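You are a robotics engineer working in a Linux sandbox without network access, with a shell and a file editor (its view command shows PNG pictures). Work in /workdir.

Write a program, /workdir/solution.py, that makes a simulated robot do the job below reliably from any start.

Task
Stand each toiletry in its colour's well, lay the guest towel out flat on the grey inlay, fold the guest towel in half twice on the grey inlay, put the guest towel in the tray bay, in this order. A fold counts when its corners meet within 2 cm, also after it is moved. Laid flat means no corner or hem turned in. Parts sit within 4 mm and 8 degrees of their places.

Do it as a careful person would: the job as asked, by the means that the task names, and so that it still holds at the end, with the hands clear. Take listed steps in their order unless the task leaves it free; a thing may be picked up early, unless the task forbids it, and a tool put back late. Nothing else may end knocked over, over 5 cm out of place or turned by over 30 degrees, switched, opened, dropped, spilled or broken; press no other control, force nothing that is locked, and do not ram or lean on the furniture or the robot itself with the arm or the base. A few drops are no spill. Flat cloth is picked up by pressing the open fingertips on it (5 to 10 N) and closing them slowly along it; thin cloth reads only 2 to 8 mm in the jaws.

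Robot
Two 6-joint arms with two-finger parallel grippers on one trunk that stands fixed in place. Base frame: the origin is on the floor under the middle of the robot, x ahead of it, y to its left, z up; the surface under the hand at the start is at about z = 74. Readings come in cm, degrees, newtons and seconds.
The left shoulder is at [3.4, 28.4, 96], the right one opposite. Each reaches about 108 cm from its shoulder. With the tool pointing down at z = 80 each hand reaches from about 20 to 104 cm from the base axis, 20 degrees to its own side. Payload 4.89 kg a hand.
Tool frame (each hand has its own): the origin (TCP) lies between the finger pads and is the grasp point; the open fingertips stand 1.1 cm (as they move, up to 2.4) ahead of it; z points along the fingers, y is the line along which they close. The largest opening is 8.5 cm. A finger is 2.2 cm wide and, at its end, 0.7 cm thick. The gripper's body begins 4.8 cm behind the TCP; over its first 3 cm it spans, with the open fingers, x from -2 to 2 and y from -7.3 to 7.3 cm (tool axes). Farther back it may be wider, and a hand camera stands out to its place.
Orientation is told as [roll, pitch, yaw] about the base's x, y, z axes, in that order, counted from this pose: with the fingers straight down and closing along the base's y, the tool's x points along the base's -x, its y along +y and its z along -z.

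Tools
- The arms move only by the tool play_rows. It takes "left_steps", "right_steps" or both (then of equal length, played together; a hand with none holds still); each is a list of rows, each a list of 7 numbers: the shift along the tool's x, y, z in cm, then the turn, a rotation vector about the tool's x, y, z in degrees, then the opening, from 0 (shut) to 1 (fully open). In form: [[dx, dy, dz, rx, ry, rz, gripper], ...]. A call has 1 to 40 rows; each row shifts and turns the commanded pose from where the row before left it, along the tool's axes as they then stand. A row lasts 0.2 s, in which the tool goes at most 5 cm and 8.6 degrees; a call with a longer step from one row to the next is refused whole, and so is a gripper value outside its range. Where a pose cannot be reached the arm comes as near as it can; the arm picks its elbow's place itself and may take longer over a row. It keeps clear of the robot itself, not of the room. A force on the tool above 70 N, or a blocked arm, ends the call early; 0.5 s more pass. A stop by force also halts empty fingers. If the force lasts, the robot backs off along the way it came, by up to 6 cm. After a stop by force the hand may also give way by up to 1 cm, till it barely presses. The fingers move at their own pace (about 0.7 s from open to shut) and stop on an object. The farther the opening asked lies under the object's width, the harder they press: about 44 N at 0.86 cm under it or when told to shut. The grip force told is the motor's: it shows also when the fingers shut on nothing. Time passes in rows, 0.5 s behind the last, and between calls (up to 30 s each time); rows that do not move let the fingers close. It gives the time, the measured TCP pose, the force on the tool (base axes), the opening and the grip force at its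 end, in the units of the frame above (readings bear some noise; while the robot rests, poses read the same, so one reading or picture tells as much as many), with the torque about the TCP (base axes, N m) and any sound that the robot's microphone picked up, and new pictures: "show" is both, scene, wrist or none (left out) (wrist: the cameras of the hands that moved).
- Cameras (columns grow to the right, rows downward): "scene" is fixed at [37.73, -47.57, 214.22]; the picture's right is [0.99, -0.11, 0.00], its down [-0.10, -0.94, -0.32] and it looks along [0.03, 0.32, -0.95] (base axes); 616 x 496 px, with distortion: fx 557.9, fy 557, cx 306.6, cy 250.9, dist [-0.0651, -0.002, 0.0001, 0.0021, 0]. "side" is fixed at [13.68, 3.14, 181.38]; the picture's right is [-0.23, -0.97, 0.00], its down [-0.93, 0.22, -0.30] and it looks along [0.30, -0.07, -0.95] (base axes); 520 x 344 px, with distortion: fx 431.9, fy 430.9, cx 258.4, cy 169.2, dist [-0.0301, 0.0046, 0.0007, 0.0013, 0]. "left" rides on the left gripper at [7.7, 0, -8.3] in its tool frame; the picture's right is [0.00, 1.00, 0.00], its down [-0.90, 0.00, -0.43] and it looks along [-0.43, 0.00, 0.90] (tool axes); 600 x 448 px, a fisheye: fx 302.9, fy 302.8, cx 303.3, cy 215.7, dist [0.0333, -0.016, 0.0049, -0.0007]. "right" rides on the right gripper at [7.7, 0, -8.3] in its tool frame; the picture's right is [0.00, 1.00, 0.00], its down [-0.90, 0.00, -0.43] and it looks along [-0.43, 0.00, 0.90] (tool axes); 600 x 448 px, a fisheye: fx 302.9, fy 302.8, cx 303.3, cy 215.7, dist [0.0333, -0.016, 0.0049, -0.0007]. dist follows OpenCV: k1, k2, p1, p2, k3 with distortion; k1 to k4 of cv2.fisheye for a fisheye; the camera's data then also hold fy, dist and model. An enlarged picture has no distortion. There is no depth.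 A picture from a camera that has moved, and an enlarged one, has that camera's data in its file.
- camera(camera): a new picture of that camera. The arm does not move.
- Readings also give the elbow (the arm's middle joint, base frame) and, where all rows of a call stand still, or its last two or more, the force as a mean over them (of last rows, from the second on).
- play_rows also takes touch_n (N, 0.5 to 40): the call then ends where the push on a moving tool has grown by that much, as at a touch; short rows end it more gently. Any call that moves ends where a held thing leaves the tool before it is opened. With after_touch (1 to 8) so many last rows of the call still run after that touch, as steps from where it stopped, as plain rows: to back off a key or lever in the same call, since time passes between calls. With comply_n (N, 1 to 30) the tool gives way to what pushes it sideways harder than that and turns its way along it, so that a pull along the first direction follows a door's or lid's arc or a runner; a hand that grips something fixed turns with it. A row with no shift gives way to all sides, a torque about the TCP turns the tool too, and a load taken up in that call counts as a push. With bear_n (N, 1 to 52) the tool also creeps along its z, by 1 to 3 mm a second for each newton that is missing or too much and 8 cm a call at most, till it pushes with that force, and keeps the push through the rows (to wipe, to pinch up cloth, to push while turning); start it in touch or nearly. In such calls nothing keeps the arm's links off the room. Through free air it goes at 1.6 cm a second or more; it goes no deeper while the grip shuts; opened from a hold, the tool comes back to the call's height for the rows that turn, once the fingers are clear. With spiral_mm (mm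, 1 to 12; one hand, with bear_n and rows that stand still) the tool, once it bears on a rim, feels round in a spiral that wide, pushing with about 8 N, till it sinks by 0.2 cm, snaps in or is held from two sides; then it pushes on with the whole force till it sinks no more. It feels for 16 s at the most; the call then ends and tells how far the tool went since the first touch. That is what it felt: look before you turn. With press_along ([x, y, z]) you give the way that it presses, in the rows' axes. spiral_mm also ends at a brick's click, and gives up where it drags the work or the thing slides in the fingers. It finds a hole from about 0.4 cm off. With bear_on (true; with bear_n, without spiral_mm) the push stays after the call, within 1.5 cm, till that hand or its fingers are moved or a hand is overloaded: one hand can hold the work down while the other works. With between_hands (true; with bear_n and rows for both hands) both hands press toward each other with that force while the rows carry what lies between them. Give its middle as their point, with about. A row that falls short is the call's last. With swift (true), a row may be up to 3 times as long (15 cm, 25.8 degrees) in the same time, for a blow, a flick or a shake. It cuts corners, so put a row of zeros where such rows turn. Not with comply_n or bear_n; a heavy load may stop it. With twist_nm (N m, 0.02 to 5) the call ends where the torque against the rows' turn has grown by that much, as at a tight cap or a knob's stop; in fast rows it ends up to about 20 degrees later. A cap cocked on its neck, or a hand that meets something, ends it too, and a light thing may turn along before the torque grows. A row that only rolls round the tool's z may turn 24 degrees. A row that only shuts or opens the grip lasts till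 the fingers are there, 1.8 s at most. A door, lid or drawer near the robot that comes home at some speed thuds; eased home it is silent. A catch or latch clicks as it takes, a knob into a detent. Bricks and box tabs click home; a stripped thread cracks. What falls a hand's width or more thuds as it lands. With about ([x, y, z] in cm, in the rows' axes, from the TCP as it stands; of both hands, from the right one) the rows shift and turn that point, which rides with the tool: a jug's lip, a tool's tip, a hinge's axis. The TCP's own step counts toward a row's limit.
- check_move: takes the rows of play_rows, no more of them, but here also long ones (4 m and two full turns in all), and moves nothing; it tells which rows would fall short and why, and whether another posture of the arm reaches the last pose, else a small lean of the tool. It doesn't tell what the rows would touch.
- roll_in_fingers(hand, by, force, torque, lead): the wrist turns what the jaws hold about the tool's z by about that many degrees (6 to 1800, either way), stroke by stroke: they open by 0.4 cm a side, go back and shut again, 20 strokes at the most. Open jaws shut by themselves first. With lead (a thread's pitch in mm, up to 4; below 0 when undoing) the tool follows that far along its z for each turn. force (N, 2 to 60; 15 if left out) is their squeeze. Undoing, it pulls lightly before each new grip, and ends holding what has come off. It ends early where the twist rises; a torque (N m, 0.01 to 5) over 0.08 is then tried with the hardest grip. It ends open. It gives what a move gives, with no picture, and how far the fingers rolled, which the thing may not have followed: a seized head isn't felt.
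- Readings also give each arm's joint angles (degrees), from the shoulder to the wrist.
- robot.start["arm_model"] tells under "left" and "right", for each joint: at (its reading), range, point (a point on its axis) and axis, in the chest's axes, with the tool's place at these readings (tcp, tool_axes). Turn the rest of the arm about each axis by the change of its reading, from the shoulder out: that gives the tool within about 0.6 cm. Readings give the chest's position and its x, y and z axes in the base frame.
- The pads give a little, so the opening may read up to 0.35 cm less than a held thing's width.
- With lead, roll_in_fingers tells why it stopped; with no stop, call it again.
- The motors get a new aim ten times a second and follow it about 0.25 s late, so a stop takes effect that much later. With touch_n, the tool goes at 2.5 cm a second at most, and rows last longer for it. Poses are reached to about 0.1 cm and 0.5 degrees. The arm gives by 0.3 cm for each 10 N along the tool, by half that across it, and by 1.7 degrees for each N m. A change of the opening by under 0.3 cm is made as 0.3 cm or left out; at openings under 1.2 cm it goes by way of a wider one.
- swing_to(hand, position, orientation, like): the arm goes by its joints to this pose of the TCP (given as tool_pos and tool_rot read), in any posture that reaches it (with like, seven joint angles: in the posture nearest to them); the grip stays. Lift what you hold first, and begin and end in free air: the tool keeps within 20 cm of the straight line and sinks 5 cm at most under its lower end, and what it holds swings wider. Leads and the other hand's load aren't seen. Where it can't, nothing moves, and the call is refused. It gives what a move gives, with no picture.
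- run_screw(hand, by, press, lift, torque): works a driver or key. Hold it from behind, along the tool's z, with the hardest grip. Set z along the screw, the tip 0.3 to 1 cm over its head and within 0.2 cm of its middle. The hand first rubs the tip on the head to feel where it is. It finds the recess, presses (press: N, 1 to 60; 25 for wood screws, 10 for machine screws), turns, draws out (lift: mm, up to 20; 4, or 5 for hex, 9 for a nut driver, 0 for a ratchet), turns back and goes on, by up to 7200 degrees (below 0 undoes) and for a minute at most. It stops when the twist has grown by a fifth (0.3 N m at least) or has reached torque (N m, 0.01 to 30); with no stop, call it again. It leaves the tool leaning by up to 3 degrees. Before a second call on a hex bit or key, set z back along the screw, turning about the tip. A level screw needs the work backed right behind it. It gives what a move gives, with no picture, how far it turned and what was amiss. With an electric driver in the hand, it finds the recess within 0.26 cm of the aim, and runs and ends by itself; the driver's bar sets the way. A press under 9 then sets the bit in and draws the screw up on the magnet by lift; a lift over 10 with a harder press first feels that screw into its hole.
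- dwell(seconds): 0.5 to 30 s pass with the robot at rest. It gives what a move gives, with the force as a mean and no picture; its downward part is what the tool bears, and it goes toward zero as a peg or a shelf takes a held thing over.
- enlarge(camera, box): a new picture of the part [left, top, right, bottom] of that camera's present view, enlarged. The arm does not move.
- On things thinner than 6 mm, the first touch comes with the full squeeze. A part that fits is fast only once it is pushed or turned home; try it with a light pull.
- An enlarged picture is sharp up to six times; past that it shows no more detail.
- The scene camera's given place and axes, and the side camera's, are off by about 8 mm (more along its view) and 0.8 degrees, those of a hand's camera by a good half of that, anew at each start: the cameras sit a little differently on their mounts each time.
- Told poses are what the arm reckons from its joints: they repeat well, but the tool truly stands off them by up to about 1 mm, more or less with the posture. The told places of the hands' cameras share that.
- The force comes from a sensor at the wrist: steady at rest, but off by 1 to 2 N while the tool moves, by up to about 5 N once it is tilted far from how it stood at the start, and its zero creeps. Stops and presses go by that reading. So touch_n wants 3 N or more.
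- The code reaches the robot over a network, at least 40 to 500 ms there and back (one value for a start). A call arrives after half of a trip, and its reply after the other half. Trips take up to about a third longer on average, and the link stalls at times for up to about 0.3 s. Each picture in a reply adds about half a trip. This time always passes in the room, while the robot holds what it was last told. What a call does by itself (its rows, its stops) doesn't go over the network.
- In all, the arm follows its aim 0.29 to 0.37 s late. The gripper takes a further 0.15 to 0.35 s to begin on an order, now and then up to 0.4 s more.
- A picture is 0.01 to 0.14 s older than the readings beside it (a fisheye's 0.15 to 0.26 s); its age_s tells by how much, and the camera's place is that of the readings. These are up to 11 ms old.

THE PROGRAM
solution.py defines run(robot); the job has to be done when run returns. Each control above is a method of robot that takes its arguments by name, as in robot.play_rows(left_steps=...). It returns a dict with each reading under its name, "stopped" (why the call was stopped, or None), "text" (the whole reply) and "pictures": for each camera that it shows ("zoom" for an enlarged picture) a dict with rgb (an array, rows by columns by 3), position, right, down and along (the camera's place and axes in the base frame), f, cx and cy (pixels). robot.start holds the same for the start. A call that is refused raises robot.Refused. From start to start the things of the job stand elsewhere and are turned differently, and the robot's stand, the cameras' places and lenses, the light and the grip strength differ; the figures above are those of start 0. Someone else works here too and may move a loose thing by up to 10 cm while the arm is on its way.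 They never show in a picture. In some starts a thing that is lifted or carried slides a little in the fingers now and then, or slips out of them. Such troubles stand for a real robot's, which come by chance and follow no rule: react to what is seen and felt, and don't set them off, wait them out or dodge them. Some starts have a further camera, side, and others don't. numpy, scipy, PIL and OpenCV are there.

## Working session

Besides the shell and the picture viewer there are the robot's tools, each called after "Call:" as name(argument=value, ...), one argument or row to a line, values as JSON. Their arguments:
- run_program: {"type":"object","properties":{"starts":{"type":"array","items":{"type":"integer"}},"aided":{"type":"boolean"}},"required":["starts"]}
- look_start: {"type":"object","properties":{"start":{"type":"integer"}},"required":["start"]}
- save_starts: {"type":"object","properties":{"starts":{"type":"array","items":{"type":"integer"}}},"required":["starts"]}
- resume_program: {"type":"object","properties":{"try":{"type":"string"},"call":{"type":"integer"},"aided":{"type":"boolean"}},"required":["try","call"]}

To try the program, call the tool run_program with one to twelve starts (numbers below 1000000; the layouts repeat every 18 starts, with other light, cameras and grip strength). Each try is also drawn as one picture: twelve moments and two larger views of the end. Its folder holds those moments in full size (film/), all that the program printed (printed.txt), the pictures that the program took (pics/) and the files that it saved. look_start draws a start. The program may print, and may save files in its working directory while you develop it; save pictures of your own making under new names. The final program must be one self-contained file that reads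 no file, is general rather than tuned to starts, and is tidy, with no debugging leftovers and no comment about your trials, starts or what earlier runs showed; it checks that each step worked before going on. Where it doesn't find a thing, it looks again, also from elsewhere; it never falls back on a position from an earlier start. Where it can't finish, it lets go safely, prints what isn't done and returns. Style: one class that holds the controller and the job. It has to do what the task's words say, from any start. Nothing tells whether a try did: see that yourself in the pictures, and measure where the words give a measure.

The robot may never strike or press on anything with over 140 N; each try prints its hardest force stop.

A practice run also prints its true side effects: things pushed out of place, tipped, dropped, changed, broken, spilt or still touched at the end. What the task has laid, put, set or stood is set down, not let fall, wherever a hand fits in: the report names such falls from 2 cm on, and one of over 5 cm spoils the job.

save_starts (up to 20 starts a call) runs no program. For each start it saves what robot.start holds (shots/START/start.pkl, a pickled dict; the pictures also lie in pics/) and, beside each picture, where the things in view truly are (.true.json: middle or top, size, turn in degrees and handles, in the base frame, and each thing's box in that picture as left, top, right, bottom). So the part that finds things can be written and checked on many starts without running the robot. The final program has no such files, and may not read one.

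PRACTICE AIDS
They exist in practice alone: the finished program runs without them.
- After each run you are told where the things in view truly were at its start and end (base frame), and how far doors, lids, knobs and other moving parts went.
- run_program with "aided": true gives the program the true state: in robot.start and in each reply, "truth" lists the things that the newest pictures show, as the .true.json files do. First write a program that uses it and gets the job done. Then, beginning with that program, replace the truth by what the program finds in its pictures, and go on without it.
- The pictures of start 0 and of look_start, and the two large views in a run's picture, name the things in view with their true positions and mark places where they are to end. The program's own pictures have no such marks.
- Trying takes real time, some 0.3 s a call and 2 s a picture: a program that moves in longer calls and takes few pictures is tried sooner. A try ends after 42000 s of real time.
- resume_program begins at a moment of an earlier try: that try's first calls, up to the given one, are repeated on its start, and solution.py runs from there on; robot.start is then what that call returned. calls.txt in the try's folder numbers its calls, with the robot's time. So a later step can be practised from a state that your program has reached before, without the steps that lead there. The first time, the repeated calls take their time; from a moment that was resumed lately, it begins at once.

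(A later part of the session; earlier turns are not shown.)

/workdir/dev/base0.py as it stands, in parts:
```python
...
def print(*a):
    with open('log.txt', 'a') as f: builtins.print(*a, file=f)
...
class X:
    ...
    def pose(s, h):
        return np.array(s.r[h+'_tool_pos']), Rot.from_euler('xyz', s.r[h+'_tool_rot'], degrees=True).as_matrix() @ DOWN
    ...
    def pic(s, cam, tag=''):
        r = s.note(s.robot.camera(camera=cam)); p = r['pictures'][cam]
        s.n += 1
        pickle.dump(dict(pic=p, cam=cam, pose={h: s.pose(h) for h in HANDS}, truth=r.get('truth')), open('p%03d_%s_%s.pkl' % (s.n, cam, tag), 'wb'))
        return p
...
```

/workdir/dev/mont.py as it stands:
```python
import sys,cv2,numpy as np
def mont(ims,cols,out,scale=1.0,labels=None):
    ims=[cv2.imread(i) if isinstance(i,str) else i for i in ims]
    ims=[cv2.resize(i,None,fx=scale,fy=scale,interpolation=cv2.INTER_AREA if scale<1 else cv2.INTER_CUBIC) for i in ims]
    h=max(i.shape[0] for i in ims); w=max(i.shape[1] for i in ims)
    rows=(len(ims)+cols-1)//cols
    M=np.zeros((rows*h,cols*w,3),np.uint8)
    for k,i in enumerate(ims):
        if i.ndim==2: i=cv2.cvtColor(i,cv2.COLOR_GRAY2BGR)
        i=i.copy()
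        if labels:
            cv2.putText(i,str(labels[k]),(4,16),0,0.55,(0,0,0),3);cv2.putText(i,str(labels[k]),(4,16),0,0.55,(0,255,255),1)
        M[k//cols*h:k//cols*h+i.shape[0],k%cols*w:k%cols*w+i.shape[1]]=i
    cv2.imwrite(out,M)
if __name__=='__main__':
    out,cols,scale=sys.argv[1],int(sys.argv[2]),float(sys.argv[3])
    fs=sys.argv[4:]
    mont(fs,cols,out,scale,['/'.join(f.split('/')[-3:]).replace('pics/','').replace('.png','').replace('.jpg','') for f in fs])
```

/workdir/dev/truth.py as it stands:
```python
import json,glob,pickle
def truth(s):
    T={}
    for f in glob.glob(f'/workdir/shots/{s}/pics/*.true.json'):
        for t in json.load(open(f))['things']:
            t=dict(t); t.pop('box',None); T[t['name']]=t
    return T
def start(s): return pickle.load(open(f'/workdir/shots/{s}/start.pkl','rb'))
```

View /workdir/view/a.jpg

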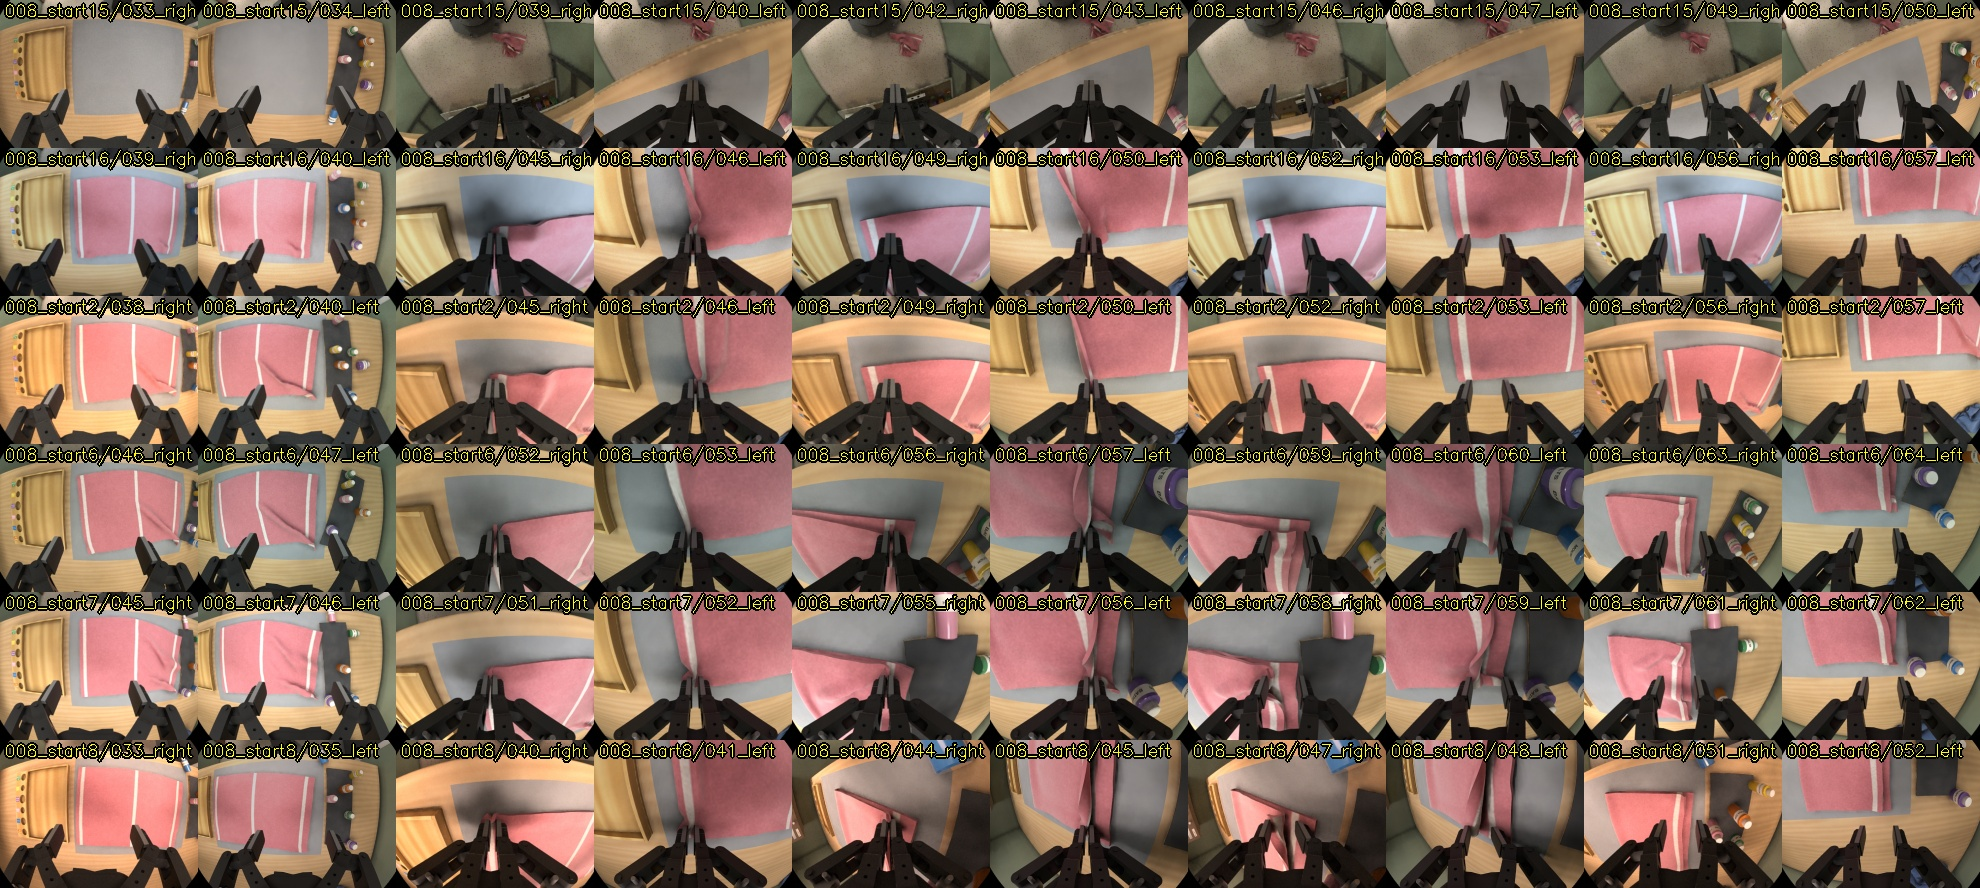

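```bash
cd /workdir/dev
cat > cam.py <<'E'
import numpy as np, cv2, pickle, glob, json
from types import SimpleNamespace as NS
from scipy.spatial.transform import Rotation as Rot
from scipy.optimize import least_squares
np.set_printoptions(precision=2,suppress=True,linewidth=170)
def mk(p,c=np.zeros(6)):
    R=np.column_stack([p['right'],p['down'],p['along']])
    return NS(rgb=p['rgb'],pos=np.array(p['position'])+R@c[:3],rot=R@Rot.from_rotvec(np.radians(c[3:])).as_matrix(),p=p)
def project(v,P):
    q=(np.asarray(P,float)-v.pos)@v.rot; r=np.hypot(q[...,0],q[...,1])+1e-9; t=np.arctan2(r,q[...,2]); k=v.p['dist']; t2=t*t
    s=t*(1+t2*(k[0]+t2*(k[1]+t2*(k[2]+t2*k[3]))))/r
    return np.stack([v.p['cx']+v.p['f']*s*q[...,0],v.p['cy']+v.p['fy']*s*q[...,1]],-1)
def rays(v,uv):
    uv=np.asarray(uv,float); x=(uv[...,0]-v.p['cx'])/v.p['f']; y=(uv[...,1]-v.p['cy'])/v.p['fy']; d=np.hypot(x,y)+1e-9; t=d.copy(); k=v.p['dist']
    for _ in range(6):
        t2=t*t; t=d/(1+t2*(k[0]+t2*(k[1]+t2*(k[2]+t2*k[3]))))
    return np.stack([np.sin(t)*x/d,np.sin(t)*y/d,np.cos(t)],-1)@v.rot.T
def hit(v,uv,z):
    r=rays(v,uv); return v.pos+r*((z-v.pos[2])/r[...,2])[...,None]
def samp(img,uv): uv=uv.astype(np.float32); return cv2.remap(img,uv[...,0],uv[...,1],cv2.INTER_LINEAR)
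def top(v,x0,x1,y0,y1,z,res):
    X,Y=np.meshgrid(np.arange(x0,x1,res),np.arange(y0,y1,res),indexing='ij')
    return samp(v.rgb,project(v,np.stack([X,Y,0*X+z],-1)))
def loadpic(f):
    p=json.load(open(f.replace('.png','.json'))); p['rgb']=cv2.imread(f)[...,::-1].copy(); return p
E
cat > c1.py <<'E'
from cam import *
D=[pickle.load(open(f,'rb')) for f in sorted(glob.glob('../runs/002_start0/p0*.pkl'))]
half=np.array([19,25.])
def edges(v,pose,span):
    out=[]; c,s=np.cos(pose[2]),np.sin(pose[2]); A=np.array([[c,-s],[s,c]])
    f=v.rgb.astype(np.float32)
    for ax in (0,1):
      for sg in (-1,1):
        n=np.zeros(2); n[ax]=sg; t=np.zeros(2); t[1-ax]=1
        L=n*half+np.arange(-half[1-ax]+1,half[1-ax]-.9,.5)[:,None]*t
        P=np.c_[L@A.T+pose[:2],np.full(len(L),74.)]
        u=project(v,P); tt=project(v,P+np.r_[A@t,0]*.1)-u; tt/=np.linalg.norm(tt,axis=1)[:,None]
        nn=np.c_[tt[:,1],-tt[:,0]]; sc=((project(v,P+np.r_[A@n,0]*.1)-u)*nn).sum(1)*10; nn*=np.sign(sc)[:,None]; sc=abs(sc)
        k=np.arange(-span,span+.1,.5); U=u[:,None]+k[None,:,None]*nn[:,None]
        S=sum(samp(f,U+j*tt[:,None]) for j in (-2,-1,0,1,2))/5
        for i in range(len(P)):
            s_=S[i]; w=(s_[:,0]-s_[:,2]); g=w[8:]-w[:-8]; j=np.argmax(g)+4
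            if j<12 or j>len(k)-13: continue
            a=s_[j-12:j-7].mean(0); b=s_[j+8:j+13].mean(0)
            if s_[j-12:j+13].min()<40 or sc[i]<3: continue
            l=np.log(b/a)
            if not(.25<l[0]-l[2]<1.2 and .3<(l[1]-l[2])/(l[0]-l[2])<.85 and abs(l[1])<.3): continue
            ww=(w[j-8:j+9]-(a[0]-a[2]))/((b[0]-b[2])-(a[0]-a[2]))
            e=k[j]+.5*(8.5-ww.sum())
            out.append([*(u[i]+e*nn[i]),ax,sg,sc[i]])
    return np.array(out)
for h in ('left','right'):
  for sub,freez in (([0,1,2,3,4,5],0),([0,1,2,3,4,5],1),([0,1,2],0),([0,1,2],1),([0,2,3],0),([0],0)):
    ps=[d['pic'] for d in D if d['cam']==h]; ps=[ps[i] for i in sub]
    x=np.r_[np.zeros(6),56.3,-1.2,0,74,0]
    for span in (20,9):
        E=[edges(mk(p,x[:6]),x[6:9],span) for p in ps]
        def res(x):
            c,s=np.cos(x[8]),np.sin(x[8]); A=np.array([[c,-s],[s,c]]); r=[]
            for p,e in zip(ps,E):
                if not len(e): continue
                L=(hit(mk(p,x[:6]),e[:,:2],x[9])[:,:2]-x[6:8])@A; ax=e[:,2].astype(int)
                r.append((L[np.arange(len(e)),ax]*e[:,3]-half[ax])*e[:,4]-x[10])
            return np.r_[np.concatenate(r),x[:6]*.5,(x[9]-74)*(.1 if freez else 100),x[10]]
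        o=least_squares(res,x,loss='soft_l1',f_scale=.3); x=o.x
    print(h,sub,x,len(o.fun),np.median(abs(o.fun)).round(3))
    if len(sub)==6 and not freez: np.save(f'cal0_{h}.npy',x[:6])
E
python3 c1.py
```

```text
left [0, 1, 2, 3, 4, 5] [ 0.29 -0.06  0.27 -0.48 -0.08 -0.36 56.04 -1.08  0.   74.    0.31] 586 0.166
left [0, 1, 2, 3, 4, 5] [ 0.28 -0.06  0.27 -0.48 -0.07 -0.36 56.04 -1.08  0.   74.    0.3 ] 580 0.167
left [0, 1, 2] [ 0.31 -0.05  0.29 -0.49 -0.08 -0.41 56.05 -1.04 -0.   74.    0.24] 351 0.139
left [0, 1, 2] [ 0.32 -0.04  0.19 -0.48 -0.06 -0.38 56.05 -1.01 -0.   74.13  0.15] 347 0.134
left [0, 2, 3] [ 0.37 -0.07  0.23 -0.5  -0.12 -0.27 56.   -1.07 -0.   74.    0.45] 411 0.162
left [0] [ 0.   -0.    0.34 -0.32 -0.09 -0.   55.79 -1.36 -0.01 74.    0.04] 191 0.15
right [0, 1, 2, 3, 4, 5] [ 0.21  0.16  0.21 -0.32 -0.49  0.06 56.03 -1.    0.   74.   -0.01] 869 0.122
right [0, 1, 2, 3, 4, 5] [ 0.21  0.14  0.23 -0.34 -0.49  0.07 56.03 -0.99  0.   73.96  0.05] 870 0.116
right [0, 1, 2] [ 0.31  0.14  0.2  -0.34 -0.59  0.1  56.03 -1.01 -0.   74.   -0.07] 601 0.085
right [0, 1, 2] [ 0.31  0.13  0.24 -0.35 -0.59  0.11 56.03 -0.99 -0.   73.92  0.04] 601 0.085
right [0, 2, 3] [ 0.24  0.14  0.15 -0.28 -0.51  0.3  56.06 -0.98 -0.   74.    0.18] 636 0.106
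right [0] [ 0.   -0.    0.22 -0.15 -0.55 -0.   55.68 -1.29  0.   74.   -0.16] 228 0.081
```

```bash
cd /workdir/dev; cat > c2.py <<'E'
from cam import *
D=[pickle.load(open(f,'rb')) for f in sorted(glob.glob('../runs/002_start0/p0*.pkl'))]
cl,cr=np.load('cal0_left.npy'),np.load('cal0_right.npy')
L=[mk(d['pic'],cl) for d in D if d['cam']=='left']; R=[mk(d['pic'],cr) for d in D if d['cam']=='right']
def grid(im,x0,y0,res,step=1):
    im=im[...,::-1].copy()
    for x in np.arange(np.ceil(x0),x0+im.shape[0]*res,step):
        r=int(round((x-x0)/res)); cv2.line(im,(0,r),(8,r),(0,0,255)); cv2.putText(im,'%d'%x,(9,r+4),0,.35,(0,0,255))
    for y in np.arange(np.ceil(y0),y0+im.shape[1]*res,step):
        r=int(round((y-y0)/res)); cv2.line(im,(r,0),(r,8),(0,0,255)); cv2.putText(im,'%d'%abs(y),(r-6,18),0,.35,(0,0,255))
    return im
a=[grid(top(R[i],38,72,-57,-45,76.2,.04),38,-57,.04) for i in (4,5)]
a.append(grid(top(R[4],38,72,-32,-24,76.2,.04),38,-32,.04))
a.append(grid(top(L[0],10,95,20,70,74,.1),10,20,.1,5))
z=pickle.load(open('../runs/002_start0/zoom2.pkl','rb'))['pictures']['zoom']['rgb'][...,::-1]
a.append(np.vstack([z,np.zeros((250,600,3),np.uint8)]))
cv2.imwrite('../view/a.jpg',np.hstack(a))
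E
python3 c2.py
```

```text
(no output)
```

View /workdir/view/a.jpg

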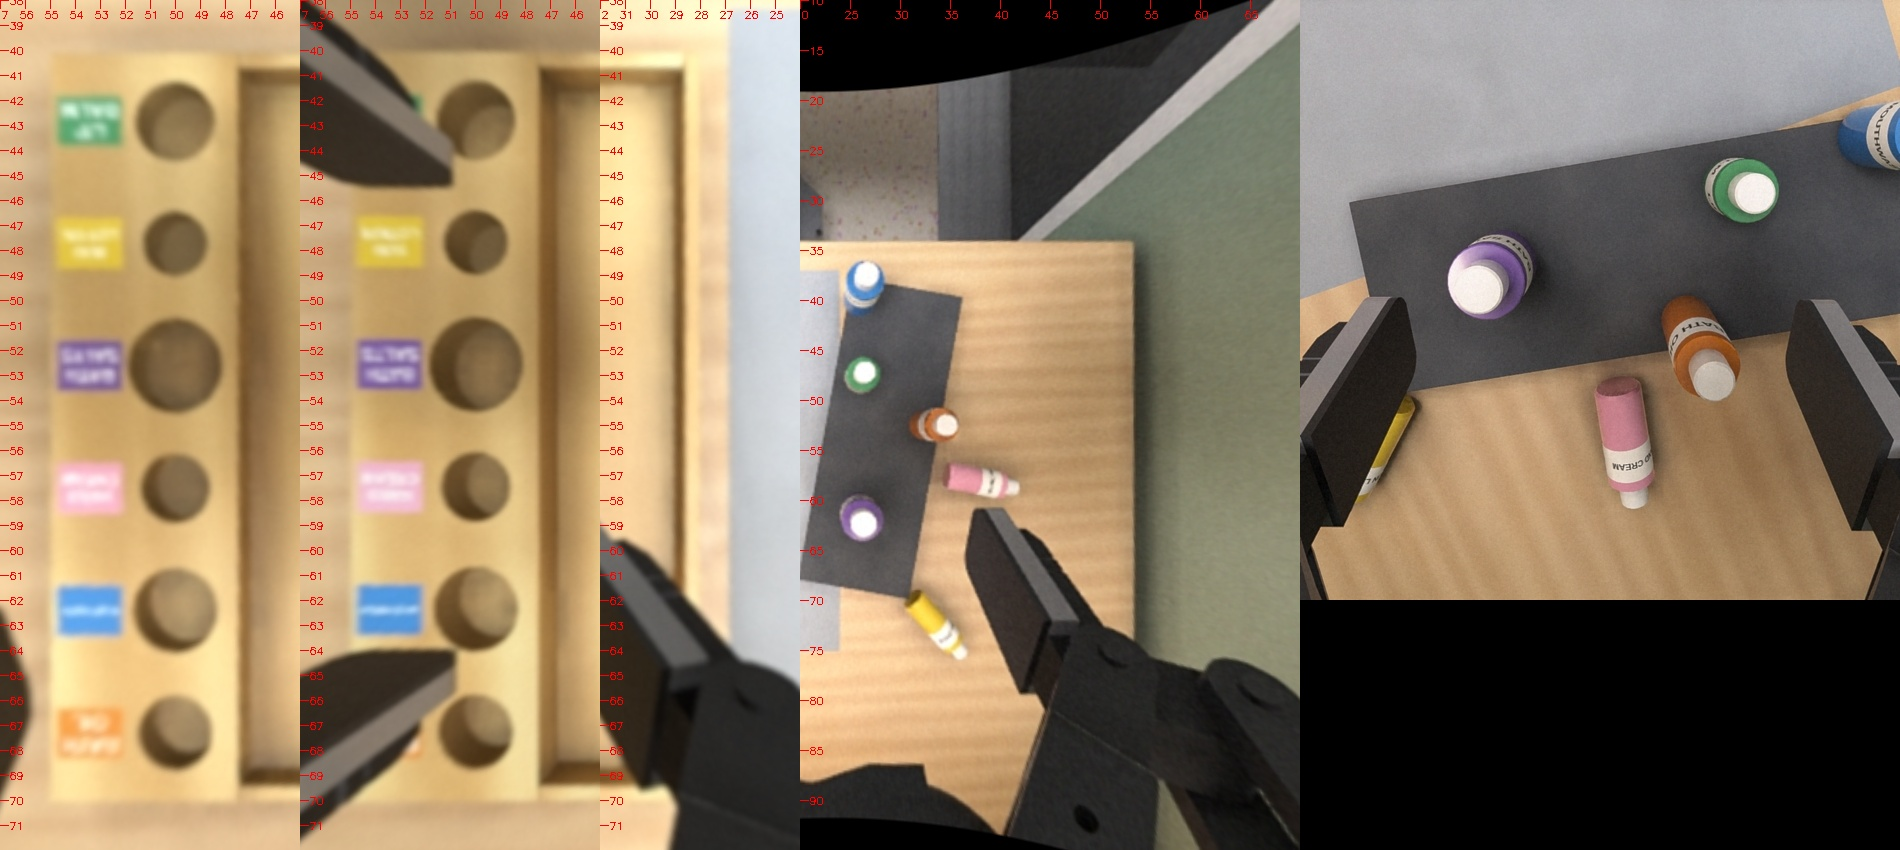

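```bash
cd /workdir/dev
python3 mont.py ../view/a.jpg 3 1 ../runs/003_start7/pics/016_right.png ../runs/003_start7/pics/019_left.png ../shots/7/pics/000_side.png ../shots/8/pics/000_scene.png ../shots/17/pics/000_side.png ../shots/14/pics/000_side.png
```

```text
(no output)
```

View /workdir/view/a.jpg

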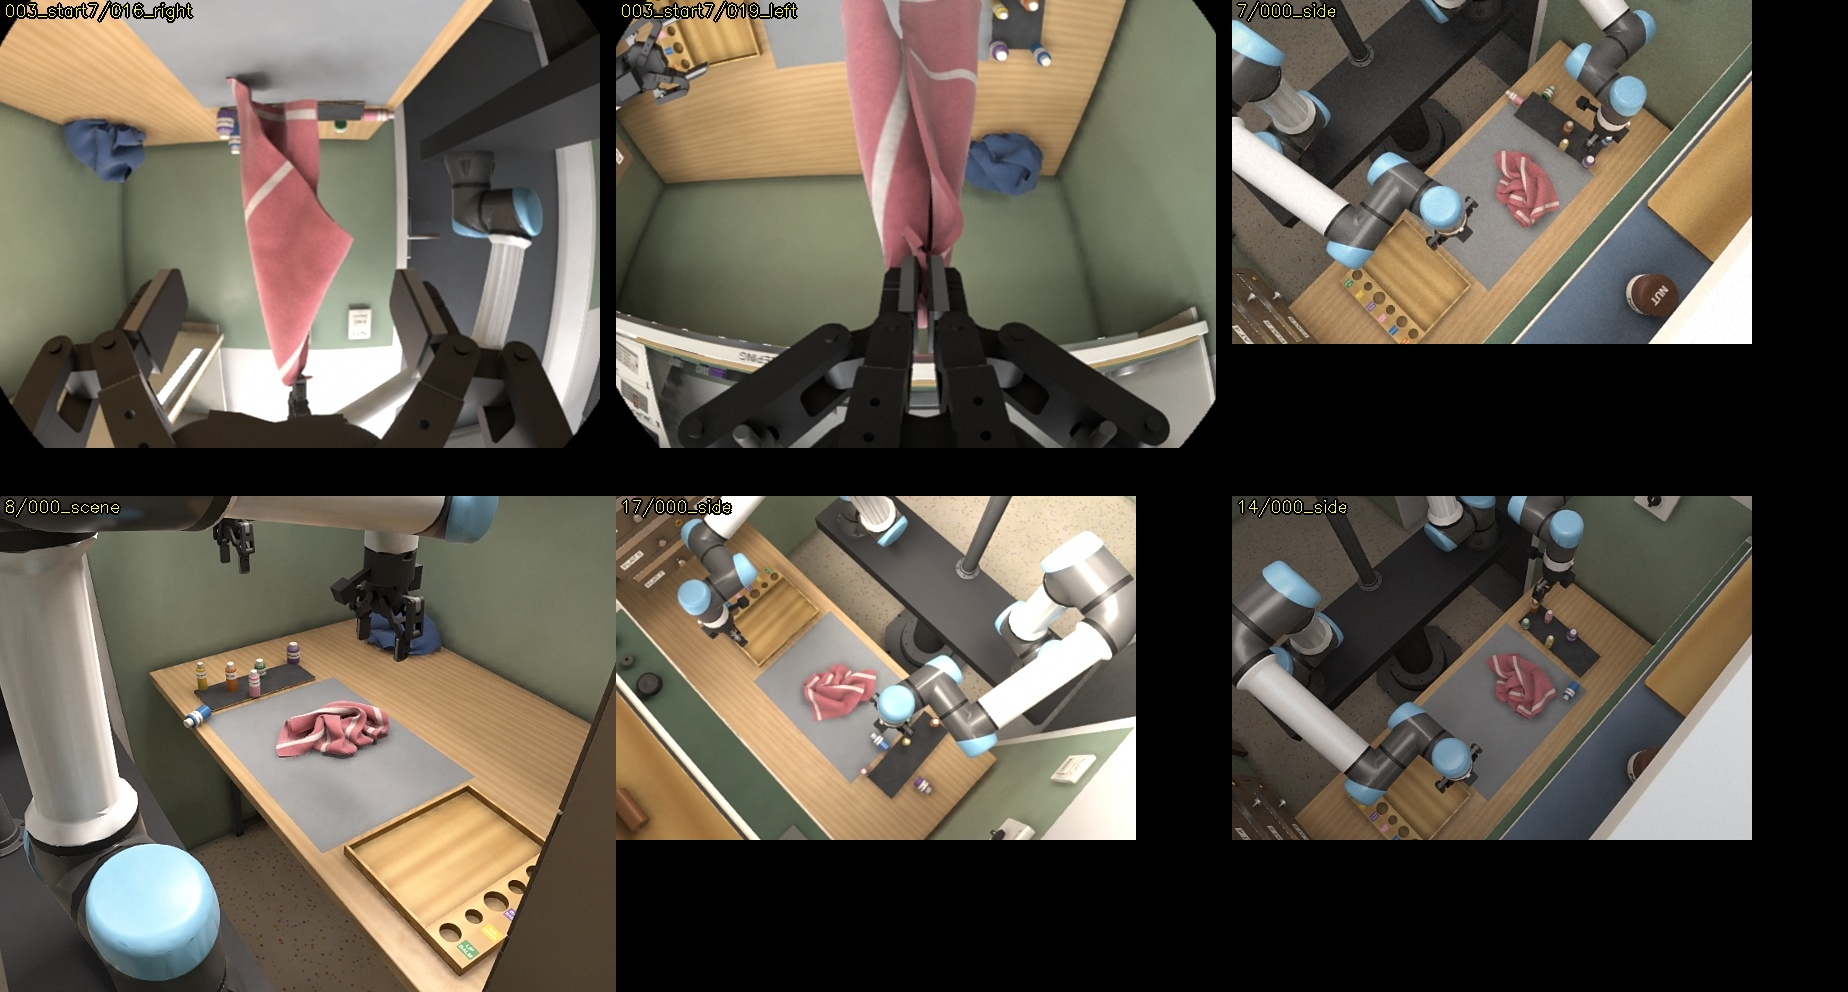

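```bash
cd /workdir/dev; cat > c3.py <<'E'
from cam import *
from truth import *
def ray(f,uv):
    p=loadpic(f); v=mk(p)
    if p['model']=='fisheye': return v.pos,rays(v,uv)
    K=np.array([[p['f'],0,p['cx']],[0,p['fy'],p['cy']],[0,0,1]]); x=cv2.undistortPoints(np.array([[uv]],float),K,np.array(p['dist']))[0,0]
    d=v.rot@np.r_[x,1]; return v.pos,d/np.linalg.norm(d)
def tri(*L):
    A=sum(np.eye(3)-np.outer(d,d) for p,d in L); b=sum((np.eye(3)-np.outer(d,d))@p for p,d in L); X=np.linalg.solve(A,b)
    return X,[np.linalg.norm(np.cross(X-p,d)).round(1) for p,d in L]
f='../runs/003_start7/pics/016_right.png'
print('thermostat',tri(ray(f,(360,322)),ray('../shots/17/pics/000_side.png',(457,272))))
for n,uv in (('handle',(420,236)),('shelf',(218,325)),('corner',(125,220))):
    p,d=ray(f,uv); print(n,p+d*(72-p[1])/d[1])
v=mk(loadpic('../runs/003_start7/pics/019_left.png')); print('far corners',hit(v,np.array([[440,175],[50,182.]]),74))
# colours
for s in range(18):
    T=truth(s); d=start(s)
    for h in ('left','right'):
        v=mk(d['pictures'][h]); ix,iy=T['grey inlay']['top'][:2]
        a=top(v,ix-17,ix+17,iy-23,iy+20,74,.3).reshape(-1,3).astype(float); a=a[a.min(1)>60]
        l=np.log(a); u=l[:,0]-l[:,1]; g=np.median(a[u<np.percentile(u,15)+.08],0)
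        n=np.log(a/g); t=a[n[:,0]-n[:,1]>.2]; 
        w=top(v,ix+21,ix+30,iy-30,iy+30,74,.3).reshape(-1,3).astype(float); w=w[w[:,0]>90]
        ch=lambda a:np.percentile(np.log(a/g)[:,[0,2]]-np.log(a/g)[:,[1]],[10,50,90],axis=0).T.ravel()
        if s%2==0 or h=='left': print(s,h[0],g.astype(int),'towel',ch(t),'wood',ch(w))
E
python3 c3.py
python3 - <<'E'
import sys; sys.path.insert(0,'/workdir/dev')
from cam import *
from truth import *
from mont import mont
ims=[];lab=[]
for s in range(18):
    T=truth(s); v=mk(start(s)['pictures']['left'])
    for n,t in sorted(T.items()):
        if any(k in n for k in ('flask','jar','pot')) and t['tilt']>45:
            c=np.array(t['centre']); a=np.radians(t['yaw']-90); ax=np.array([np.cos(a),np.sin(a),0]); b=np.cross([0,0,1],ax)
            uv=project(v,c)
            if not(30<uv[1]<270): continue
            A,B=np.meshgrid(np.arange(-5,5,.04),np.arange(-3,3,.04),indexing='ij')
            ims.append(samp(v.rgb,project(v,c-A[...,None]*ax+B[...,None]*b))[...,::-1]); lab.append(s)
mont(ims,12,'/workdir/view/a.jpg',1,lab)
E
```

```text
thermostat (array([ 36.39,  54.88, 131.07]), [np.float64(0.7), np.float64(0.7)])
handle [ 11.15  72.   105.15]
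shelf [ 87.4   72.   138.89]
corner [125.7   72.    98.79]
far corners [[114.06  53.49  74.  ]
 [113.58 -93.33  74.  ]]
0 l [192 190 193] towel [0.32 0.44 0.53 0.   0.03 0.05] wood [ 0.17  0.21  0.24 -0.37 -0.32 -0.29]
0 r [203 207 211] towel [0.28 0.43 0.53 0.   0.03 0.05] wood [ 0.19  0.21  0.24 -0.37 -0.33 -0.3 ]
1 l [173 169 162] towel [0.34 0.49 0.55 0.01 0.03 0.05] wood [ 0.19  0.21  0.22 -0.34 -0.31 -0.29]
2 l [179 179 174] towel [ 0.34  0.5   0.55 -0.02  0.02  0.06] wood [ 0.16  0.18  0.2  -0.34 -0.32 -0.29]
2 r [215 192 175] towel [ 0.26  0.42  0.53 -0.02  0.04  0.07] wood [ 0.03  0.08  0.13 -0.35 -0.32 -0.3 ]
3 l [220 214 213] towel [0.27 0.42 0.53 0.01 0.03 0.05] wood [ 0.16  0.21  0.23 -0.35 -0.32 -0.29]
4 l [128 139 145] towel [0.34 0.49 0.55 0.01 0.04 0.06] wood [ 0.2   0.22  0.23 -0.35 -0.32 -0.3 ]
4 r [162 166 168] towel [0.31 0.47 0.54 0.01 0.04 0.06] wood [ 0.18  0.2   0.21 -0.34 -0.32 -0.29]
5 l [170 174 174] towel [0.31 0.45 0.53 0.01 0.03 0.06] wood [ 0.17  0.19  0.21 -0.33 -0.31 -0.29]
6 l [152 165 165] towel [0.34 0.49 0.56 0.   0.03 0.05] wood [ 0.19  0.21  0.22 -0.34 -0.32 -0.29]
6 r [163 166 162] towel [0.31 0.47 0.55 0.   0.03 0.05] wood [ 0.2   0.21  0.22 -0.34 -0.32 -0.3 ]
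7 l [182 183 182] towel [0.35 0.5  0.54 0.01 0.03 0.05] wood [ 0.19  0.2   0.22 -0.34 -0.31 -0.28]
8 l [168 161 159] towel [0.29 0.42 0.53 0.01 0.03 0.05] wood [ 0.17  0.19  0.2  -0.32 -0.3  -0.28]
8 r [204 177 164] towel [0.29 0.44 0.55 0.   0.03 0.05] wood [ 0.17  0.19  0.21 -0.34 -0.31 -0.28]
9 l [183 180 179] towel [ 0.33  0.48  0.55 -0.    0.03  0.06] wood [ 0.14  0.18  0.2  -0.33 -0.31 -0.29]
10 l [149 153 156] towel [0.35 0.51 0.56 0.01 0.04 0.06] wood [ 0.19  0.21  0.22 -0.35 -0.32 -0.29]
10 r [176 176 177] towel [0.3  0.47 0.55 0.01 0.04 0.05] wood [ 0.19  0.2   0.22 -0.34 -0.32 -0.3 ]
11 l [161 171 179] towel [ 0.33  0.5   0.57 -0.03  0.01  0.06] wood [ 0.22  0.24  0.26 -0.39 -0.37 -0.34]
12 l [174 175 169] towel [0.33 0.47 0.52 0.02 0.04 0.06] wood [ 0.19  0.21  0.23 -0.36 -0.33 -0.31]
12 r [186 189 183] towel [0.3  0.46 0.54 0.02 0.04 0.06] wood [ 0.2   0.21  0.23 -0.36 -0.34 -0.31]
13 l [177 167 155] towel [ 0.35  0.49  0.55 -0.01  0.02  0.04] wood [ 0.18  0.2   0.21 -0.35 -0.32 -0.3 ]
14 l [184 178 176] towel [0.3  0.44 0.53 0.01 0.03 0.05] wood [ 0.15  0.18  0.2  -0.31 -0.3  -0.28]
14 r [170 163 161] towel [0.3  0.46 0.55 0.   0.03 0.05] wood [ 0.18  0.2   0.21 -0.34 -0.31 -0.29]
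15 l [160 153 149] towel [ 0.33  0.49  0.55 -0.    0.04  0.06] wood [ 0.17  0.19  0.21 -0.34 -0.32 -0.27]
16 l [192 191 193] towel [0.28 0.39 0.51 0.01 0.03 0.06] wood [ 0.14  0.18  0.21 -0.34 -0.31 -0.28]
16 r [150 162 174] towel [0.3  0.45 0.54 0.   0.04 0.06] wood [ 0.18  0.21  0.23 -0.35 -0.32 -0.29]
17 l [190 185 186] towel [0.3  0.42 0.53 0.   0.02 0.04] wood [ 0.13  0.16  0.19 -0.31 -0.29 -0.26]
```

View /workdir/view/a.jpg

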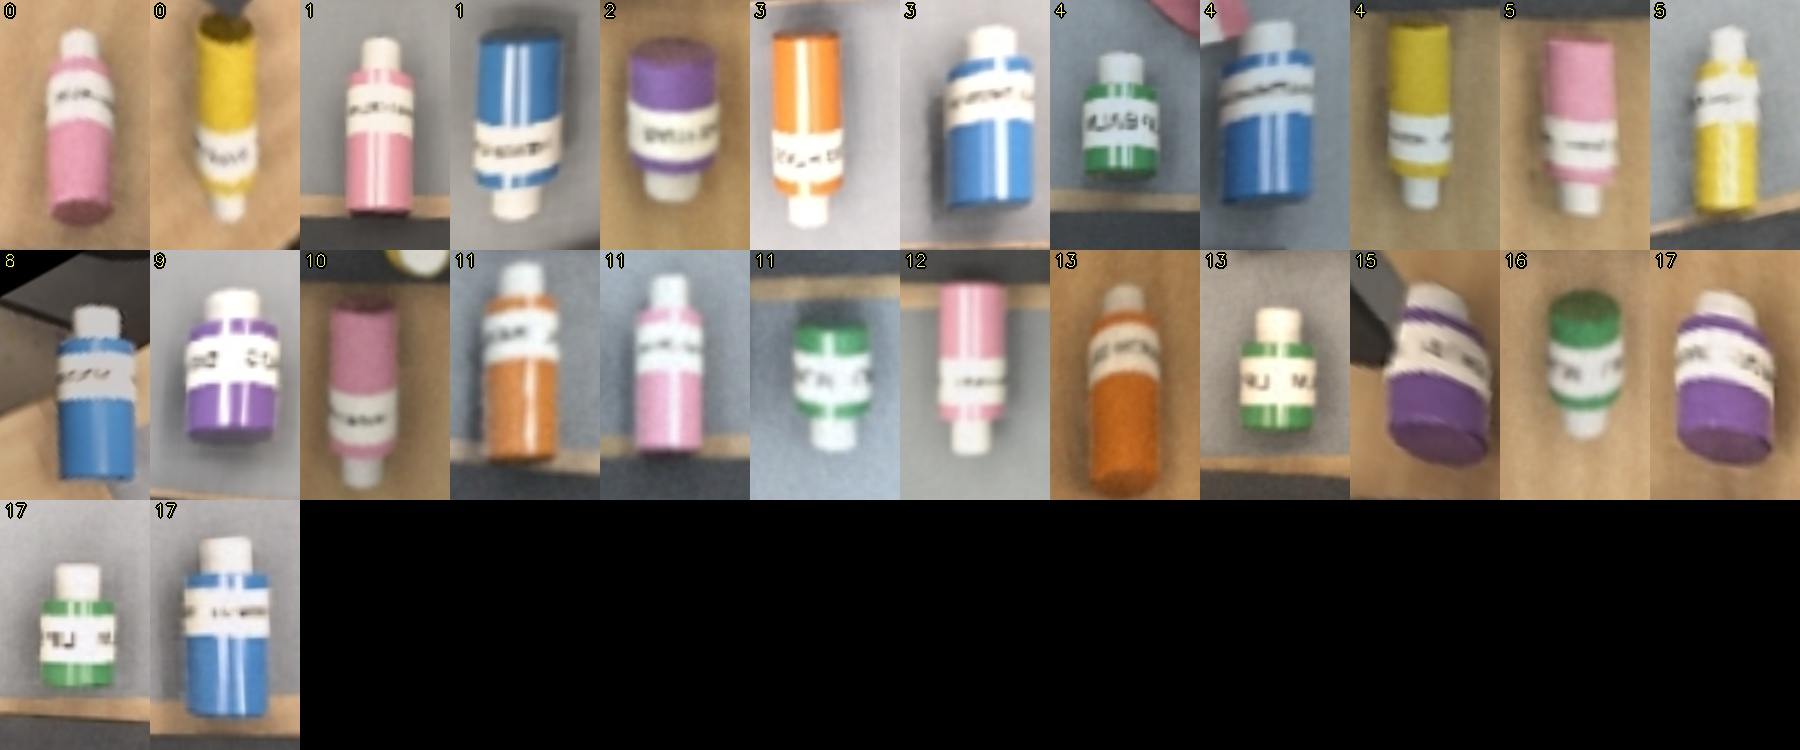

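Call:
save_starts(
  starts=[18,19,20,21,22,23,24,25,26,27,28,29,30,31,32,33,34,35,36,37],
)

```text
shots/18: start.pkl, pics/000_scene.true.json, pics/000_right.true.json, pics/000_left.true.json, pics/000_side.true.json
shots/19: start.pkl, pics/000_scene.true.json, pics/000_right.true.json, pics/000_left.true.json, pics/000_side.true.json
shots/20: start.pkl, pics/000_scene.true.json, pics/000_right.true.json, pics/000_left.true.json, pics/000_side.true.json
shots/21: start.pkl, pics/000_scene.true.json, pics/000_right.true.json, pics/000_left.true.json, pics/000_side.true.json
shots/22: start.pkl, pics/000_scene.true.json, pics/000_right.true.json, pics/000_left.true.json, pics/000_side.true.json
shots/23: start.pkl, pics/000_scene.true.json, pics/000_right.true.json, pics/000_left.true.json, pics/000_side.true.json
shots/24: start.pkl, pics/000_scene.true.json, pics/000_right.true.json, pics/000_left.true.json, pics/000_side.true.json
shots/25: start.pkl, pics/000_scene.true.json, pics/000_right.true.json, pics/000_left.true.json, pics/000_side.true.json
shots/26: start.pkl, pics/000_scene.true.json, pics/000_right.true.json, pics/000_left.true.json, pics/000_side.true.json
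shots/27: start.pkl, pics/000_scene.true.json, pics/000_right.true.json, pics/000_left.true.json, pics/000_side.true.json
shots/28: start.pkl, pics/000_scene.true.json, pics/000_right.true.json, pics/000_left.true.json, pics/000_side.true.json
shots/29: start.pkl, pics/000_scene.true.json, pics/000_right.true.json, pics/000_left.true.json, pics/000_side.true.json
shots/30: start.pkl, pics/000_scene.true.json, pics/000_right.true.json, pics/000_left.true.json, pics/000_side.true.json
shots/31: start.pkl, pics/000_scene.true.json, pics/000_right.true.json, pics/000_left.true.json, pics/000_side.true.json
shots/32: start.pkl, pics/000_scene.true.json, pics/000_right.true.json, pics/000_left.true.json, pics/000_side.true.json
shots/33: start.pkl, pics/000_scene.true.json, pics/000_right.true.json, pics/000_left.true.json, pics/000_side.true.json
shots/34: start.pkl, pics/000_scene.true.json, pics/000_right.true.json, pics/000_left.true.json, pics/000_side.true.json
shots/35: start.pkl, pics/000_scene.true.json, pics/000_right.true.json, pics/000_left.true.json, pics/000_side.true.json
shots/36: start.pkl, pics/000_scene.true.json, pics/000_right.true.json, pics/000_left.true.json, pics/000_side.true.json
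shots/37: start.pkl, pics/000_scene.true.json, pics/000_right.true.json, pics/000_left.true.json, pics/000_side.true.json
```

```bash
cd /workdir/dev
cat > c4.py <<'E'
from cam import *
from truth import *
K={'lip balm pot':(0,160,0),'sun lotion flask':(0,200,200),'bath salts jar':(160,0,120),'hand cream flask':(255,0,255),'mouthwash flask':(255,80,0),'bath oil flask':(0,110,255)}
im=np.full((1000,900,3),255,np.uint8); S={}
def put(uv,c):
    x=np.clip((uv[:,0]*300+450).astype(int),0,899); y=np.clip((300-uv[:,1]*300).astype(int),0,999); im[y,x]=c
for s in range(38):
    T=truth(s); d=start(s)
    for h in ('right','left'):
        v=mk(d['pictures'][h]); v.rgb=cv2.GaussianBlur(v.rgb.astype(np.float32),(0,0),.8)+4; ix,iy=T['grey inlay']['top'][:2]
        a=top(v,ix-17,ix+17,iy-23,iy+20,74,.3).reshape(-1,3).astype(float); a=a[a.min(1)>60]
        l=np.log(a); u=l[:,0]-l[:,1]; g=np.median(a[u<np.percentile(u,15)+.08],0)
        ch=lambda a:np.log(a/g)[:,[0,2]]-np.log(a/g)[:,[1]]
        if h=='right':
            a=top(v,ix-20,ix+30,iy-50,iy+8,75,.4).reshape(-1,3); S.setdefault('bg',[]).append(ch(a[a.max(1)>60])); continue
        for n in K:
            t=T[n]; c=np.array(t['centre']); uv=project(v,c)
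            if not(25<uv[1]<260): continue
            a=v.rgb[int(uv[1])-22:int(uv[1])+22,int(uv[0])-22:int(uv[0])+22].reshape(-1,3); a=ch(a[a.max(1)>50])
            ref={'lip':(-.6,-.4),'sun':(.15,-1.3),'bath s':(.4,.7),'hand':(.38,.17),'mou':(-.8,.45),'bath o':(.6,-1.1)}; r=np.array([v_ for k,v_ in ref.items() if n.startswith(k)][0])
            cs=a@r/np.linalg.norm(r)/np.linalg.norm(a,axis=1); S.setdefault(n,[]).append(a[(cs>.93)&(a@r/(r@r)>.45)])
put(np.concatenate(S['bg']),(150,150,150))
for n,c in K.items():
    a=np.concatenate(S[n]); put(a[::2],c); print(n,np.percentile(np.degrees(np.arctan2(a[:,1],a[:,0])),[5,25,50,75,95]),np.percentile(np.hypot(*a.T),[25,50,75,95]))
for k in np.arange(-2,1.5,.5): cv2.line(im,(int(k*300+450),0),(int(k*300+450),999),(220,220,220)); cv2.line(im,(0,int(300-k*300)),(899,int(300-k*300)),(220,220,220))
cv2.circle(im,(450,300),4,(0,0,0),-1); cv2.imwrite('../view/a.png',im)
E
python3 c4.py
```

```text
lip balm pot [-143.3  -140.31 -138.11 -135.24 -130.25] [0.41 0.49 0.56 0.65]
sun lotion flask [-81.93 -80.5  -78.84 -76.99 -73.21] [0.72 0.87 1.07 1.22]
bath salts jar [49.65 55.73 57.55 58.74 61.98] [0.43 0.5  0.55 0.58]
hand cream flask [ 4.67  8.98 11.48 13.19 16.41] [0.27 0.33 0.37 0.4 ]
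mouthwash flask [138.42 141.46 143.59 145.72 148.24] [0.49 0.55 0.61 0.67]
bath oil flask [-61.03 -57.02 -53.32 -49.95 -45.74] [0.68 0.79 0.91 1.11]
```

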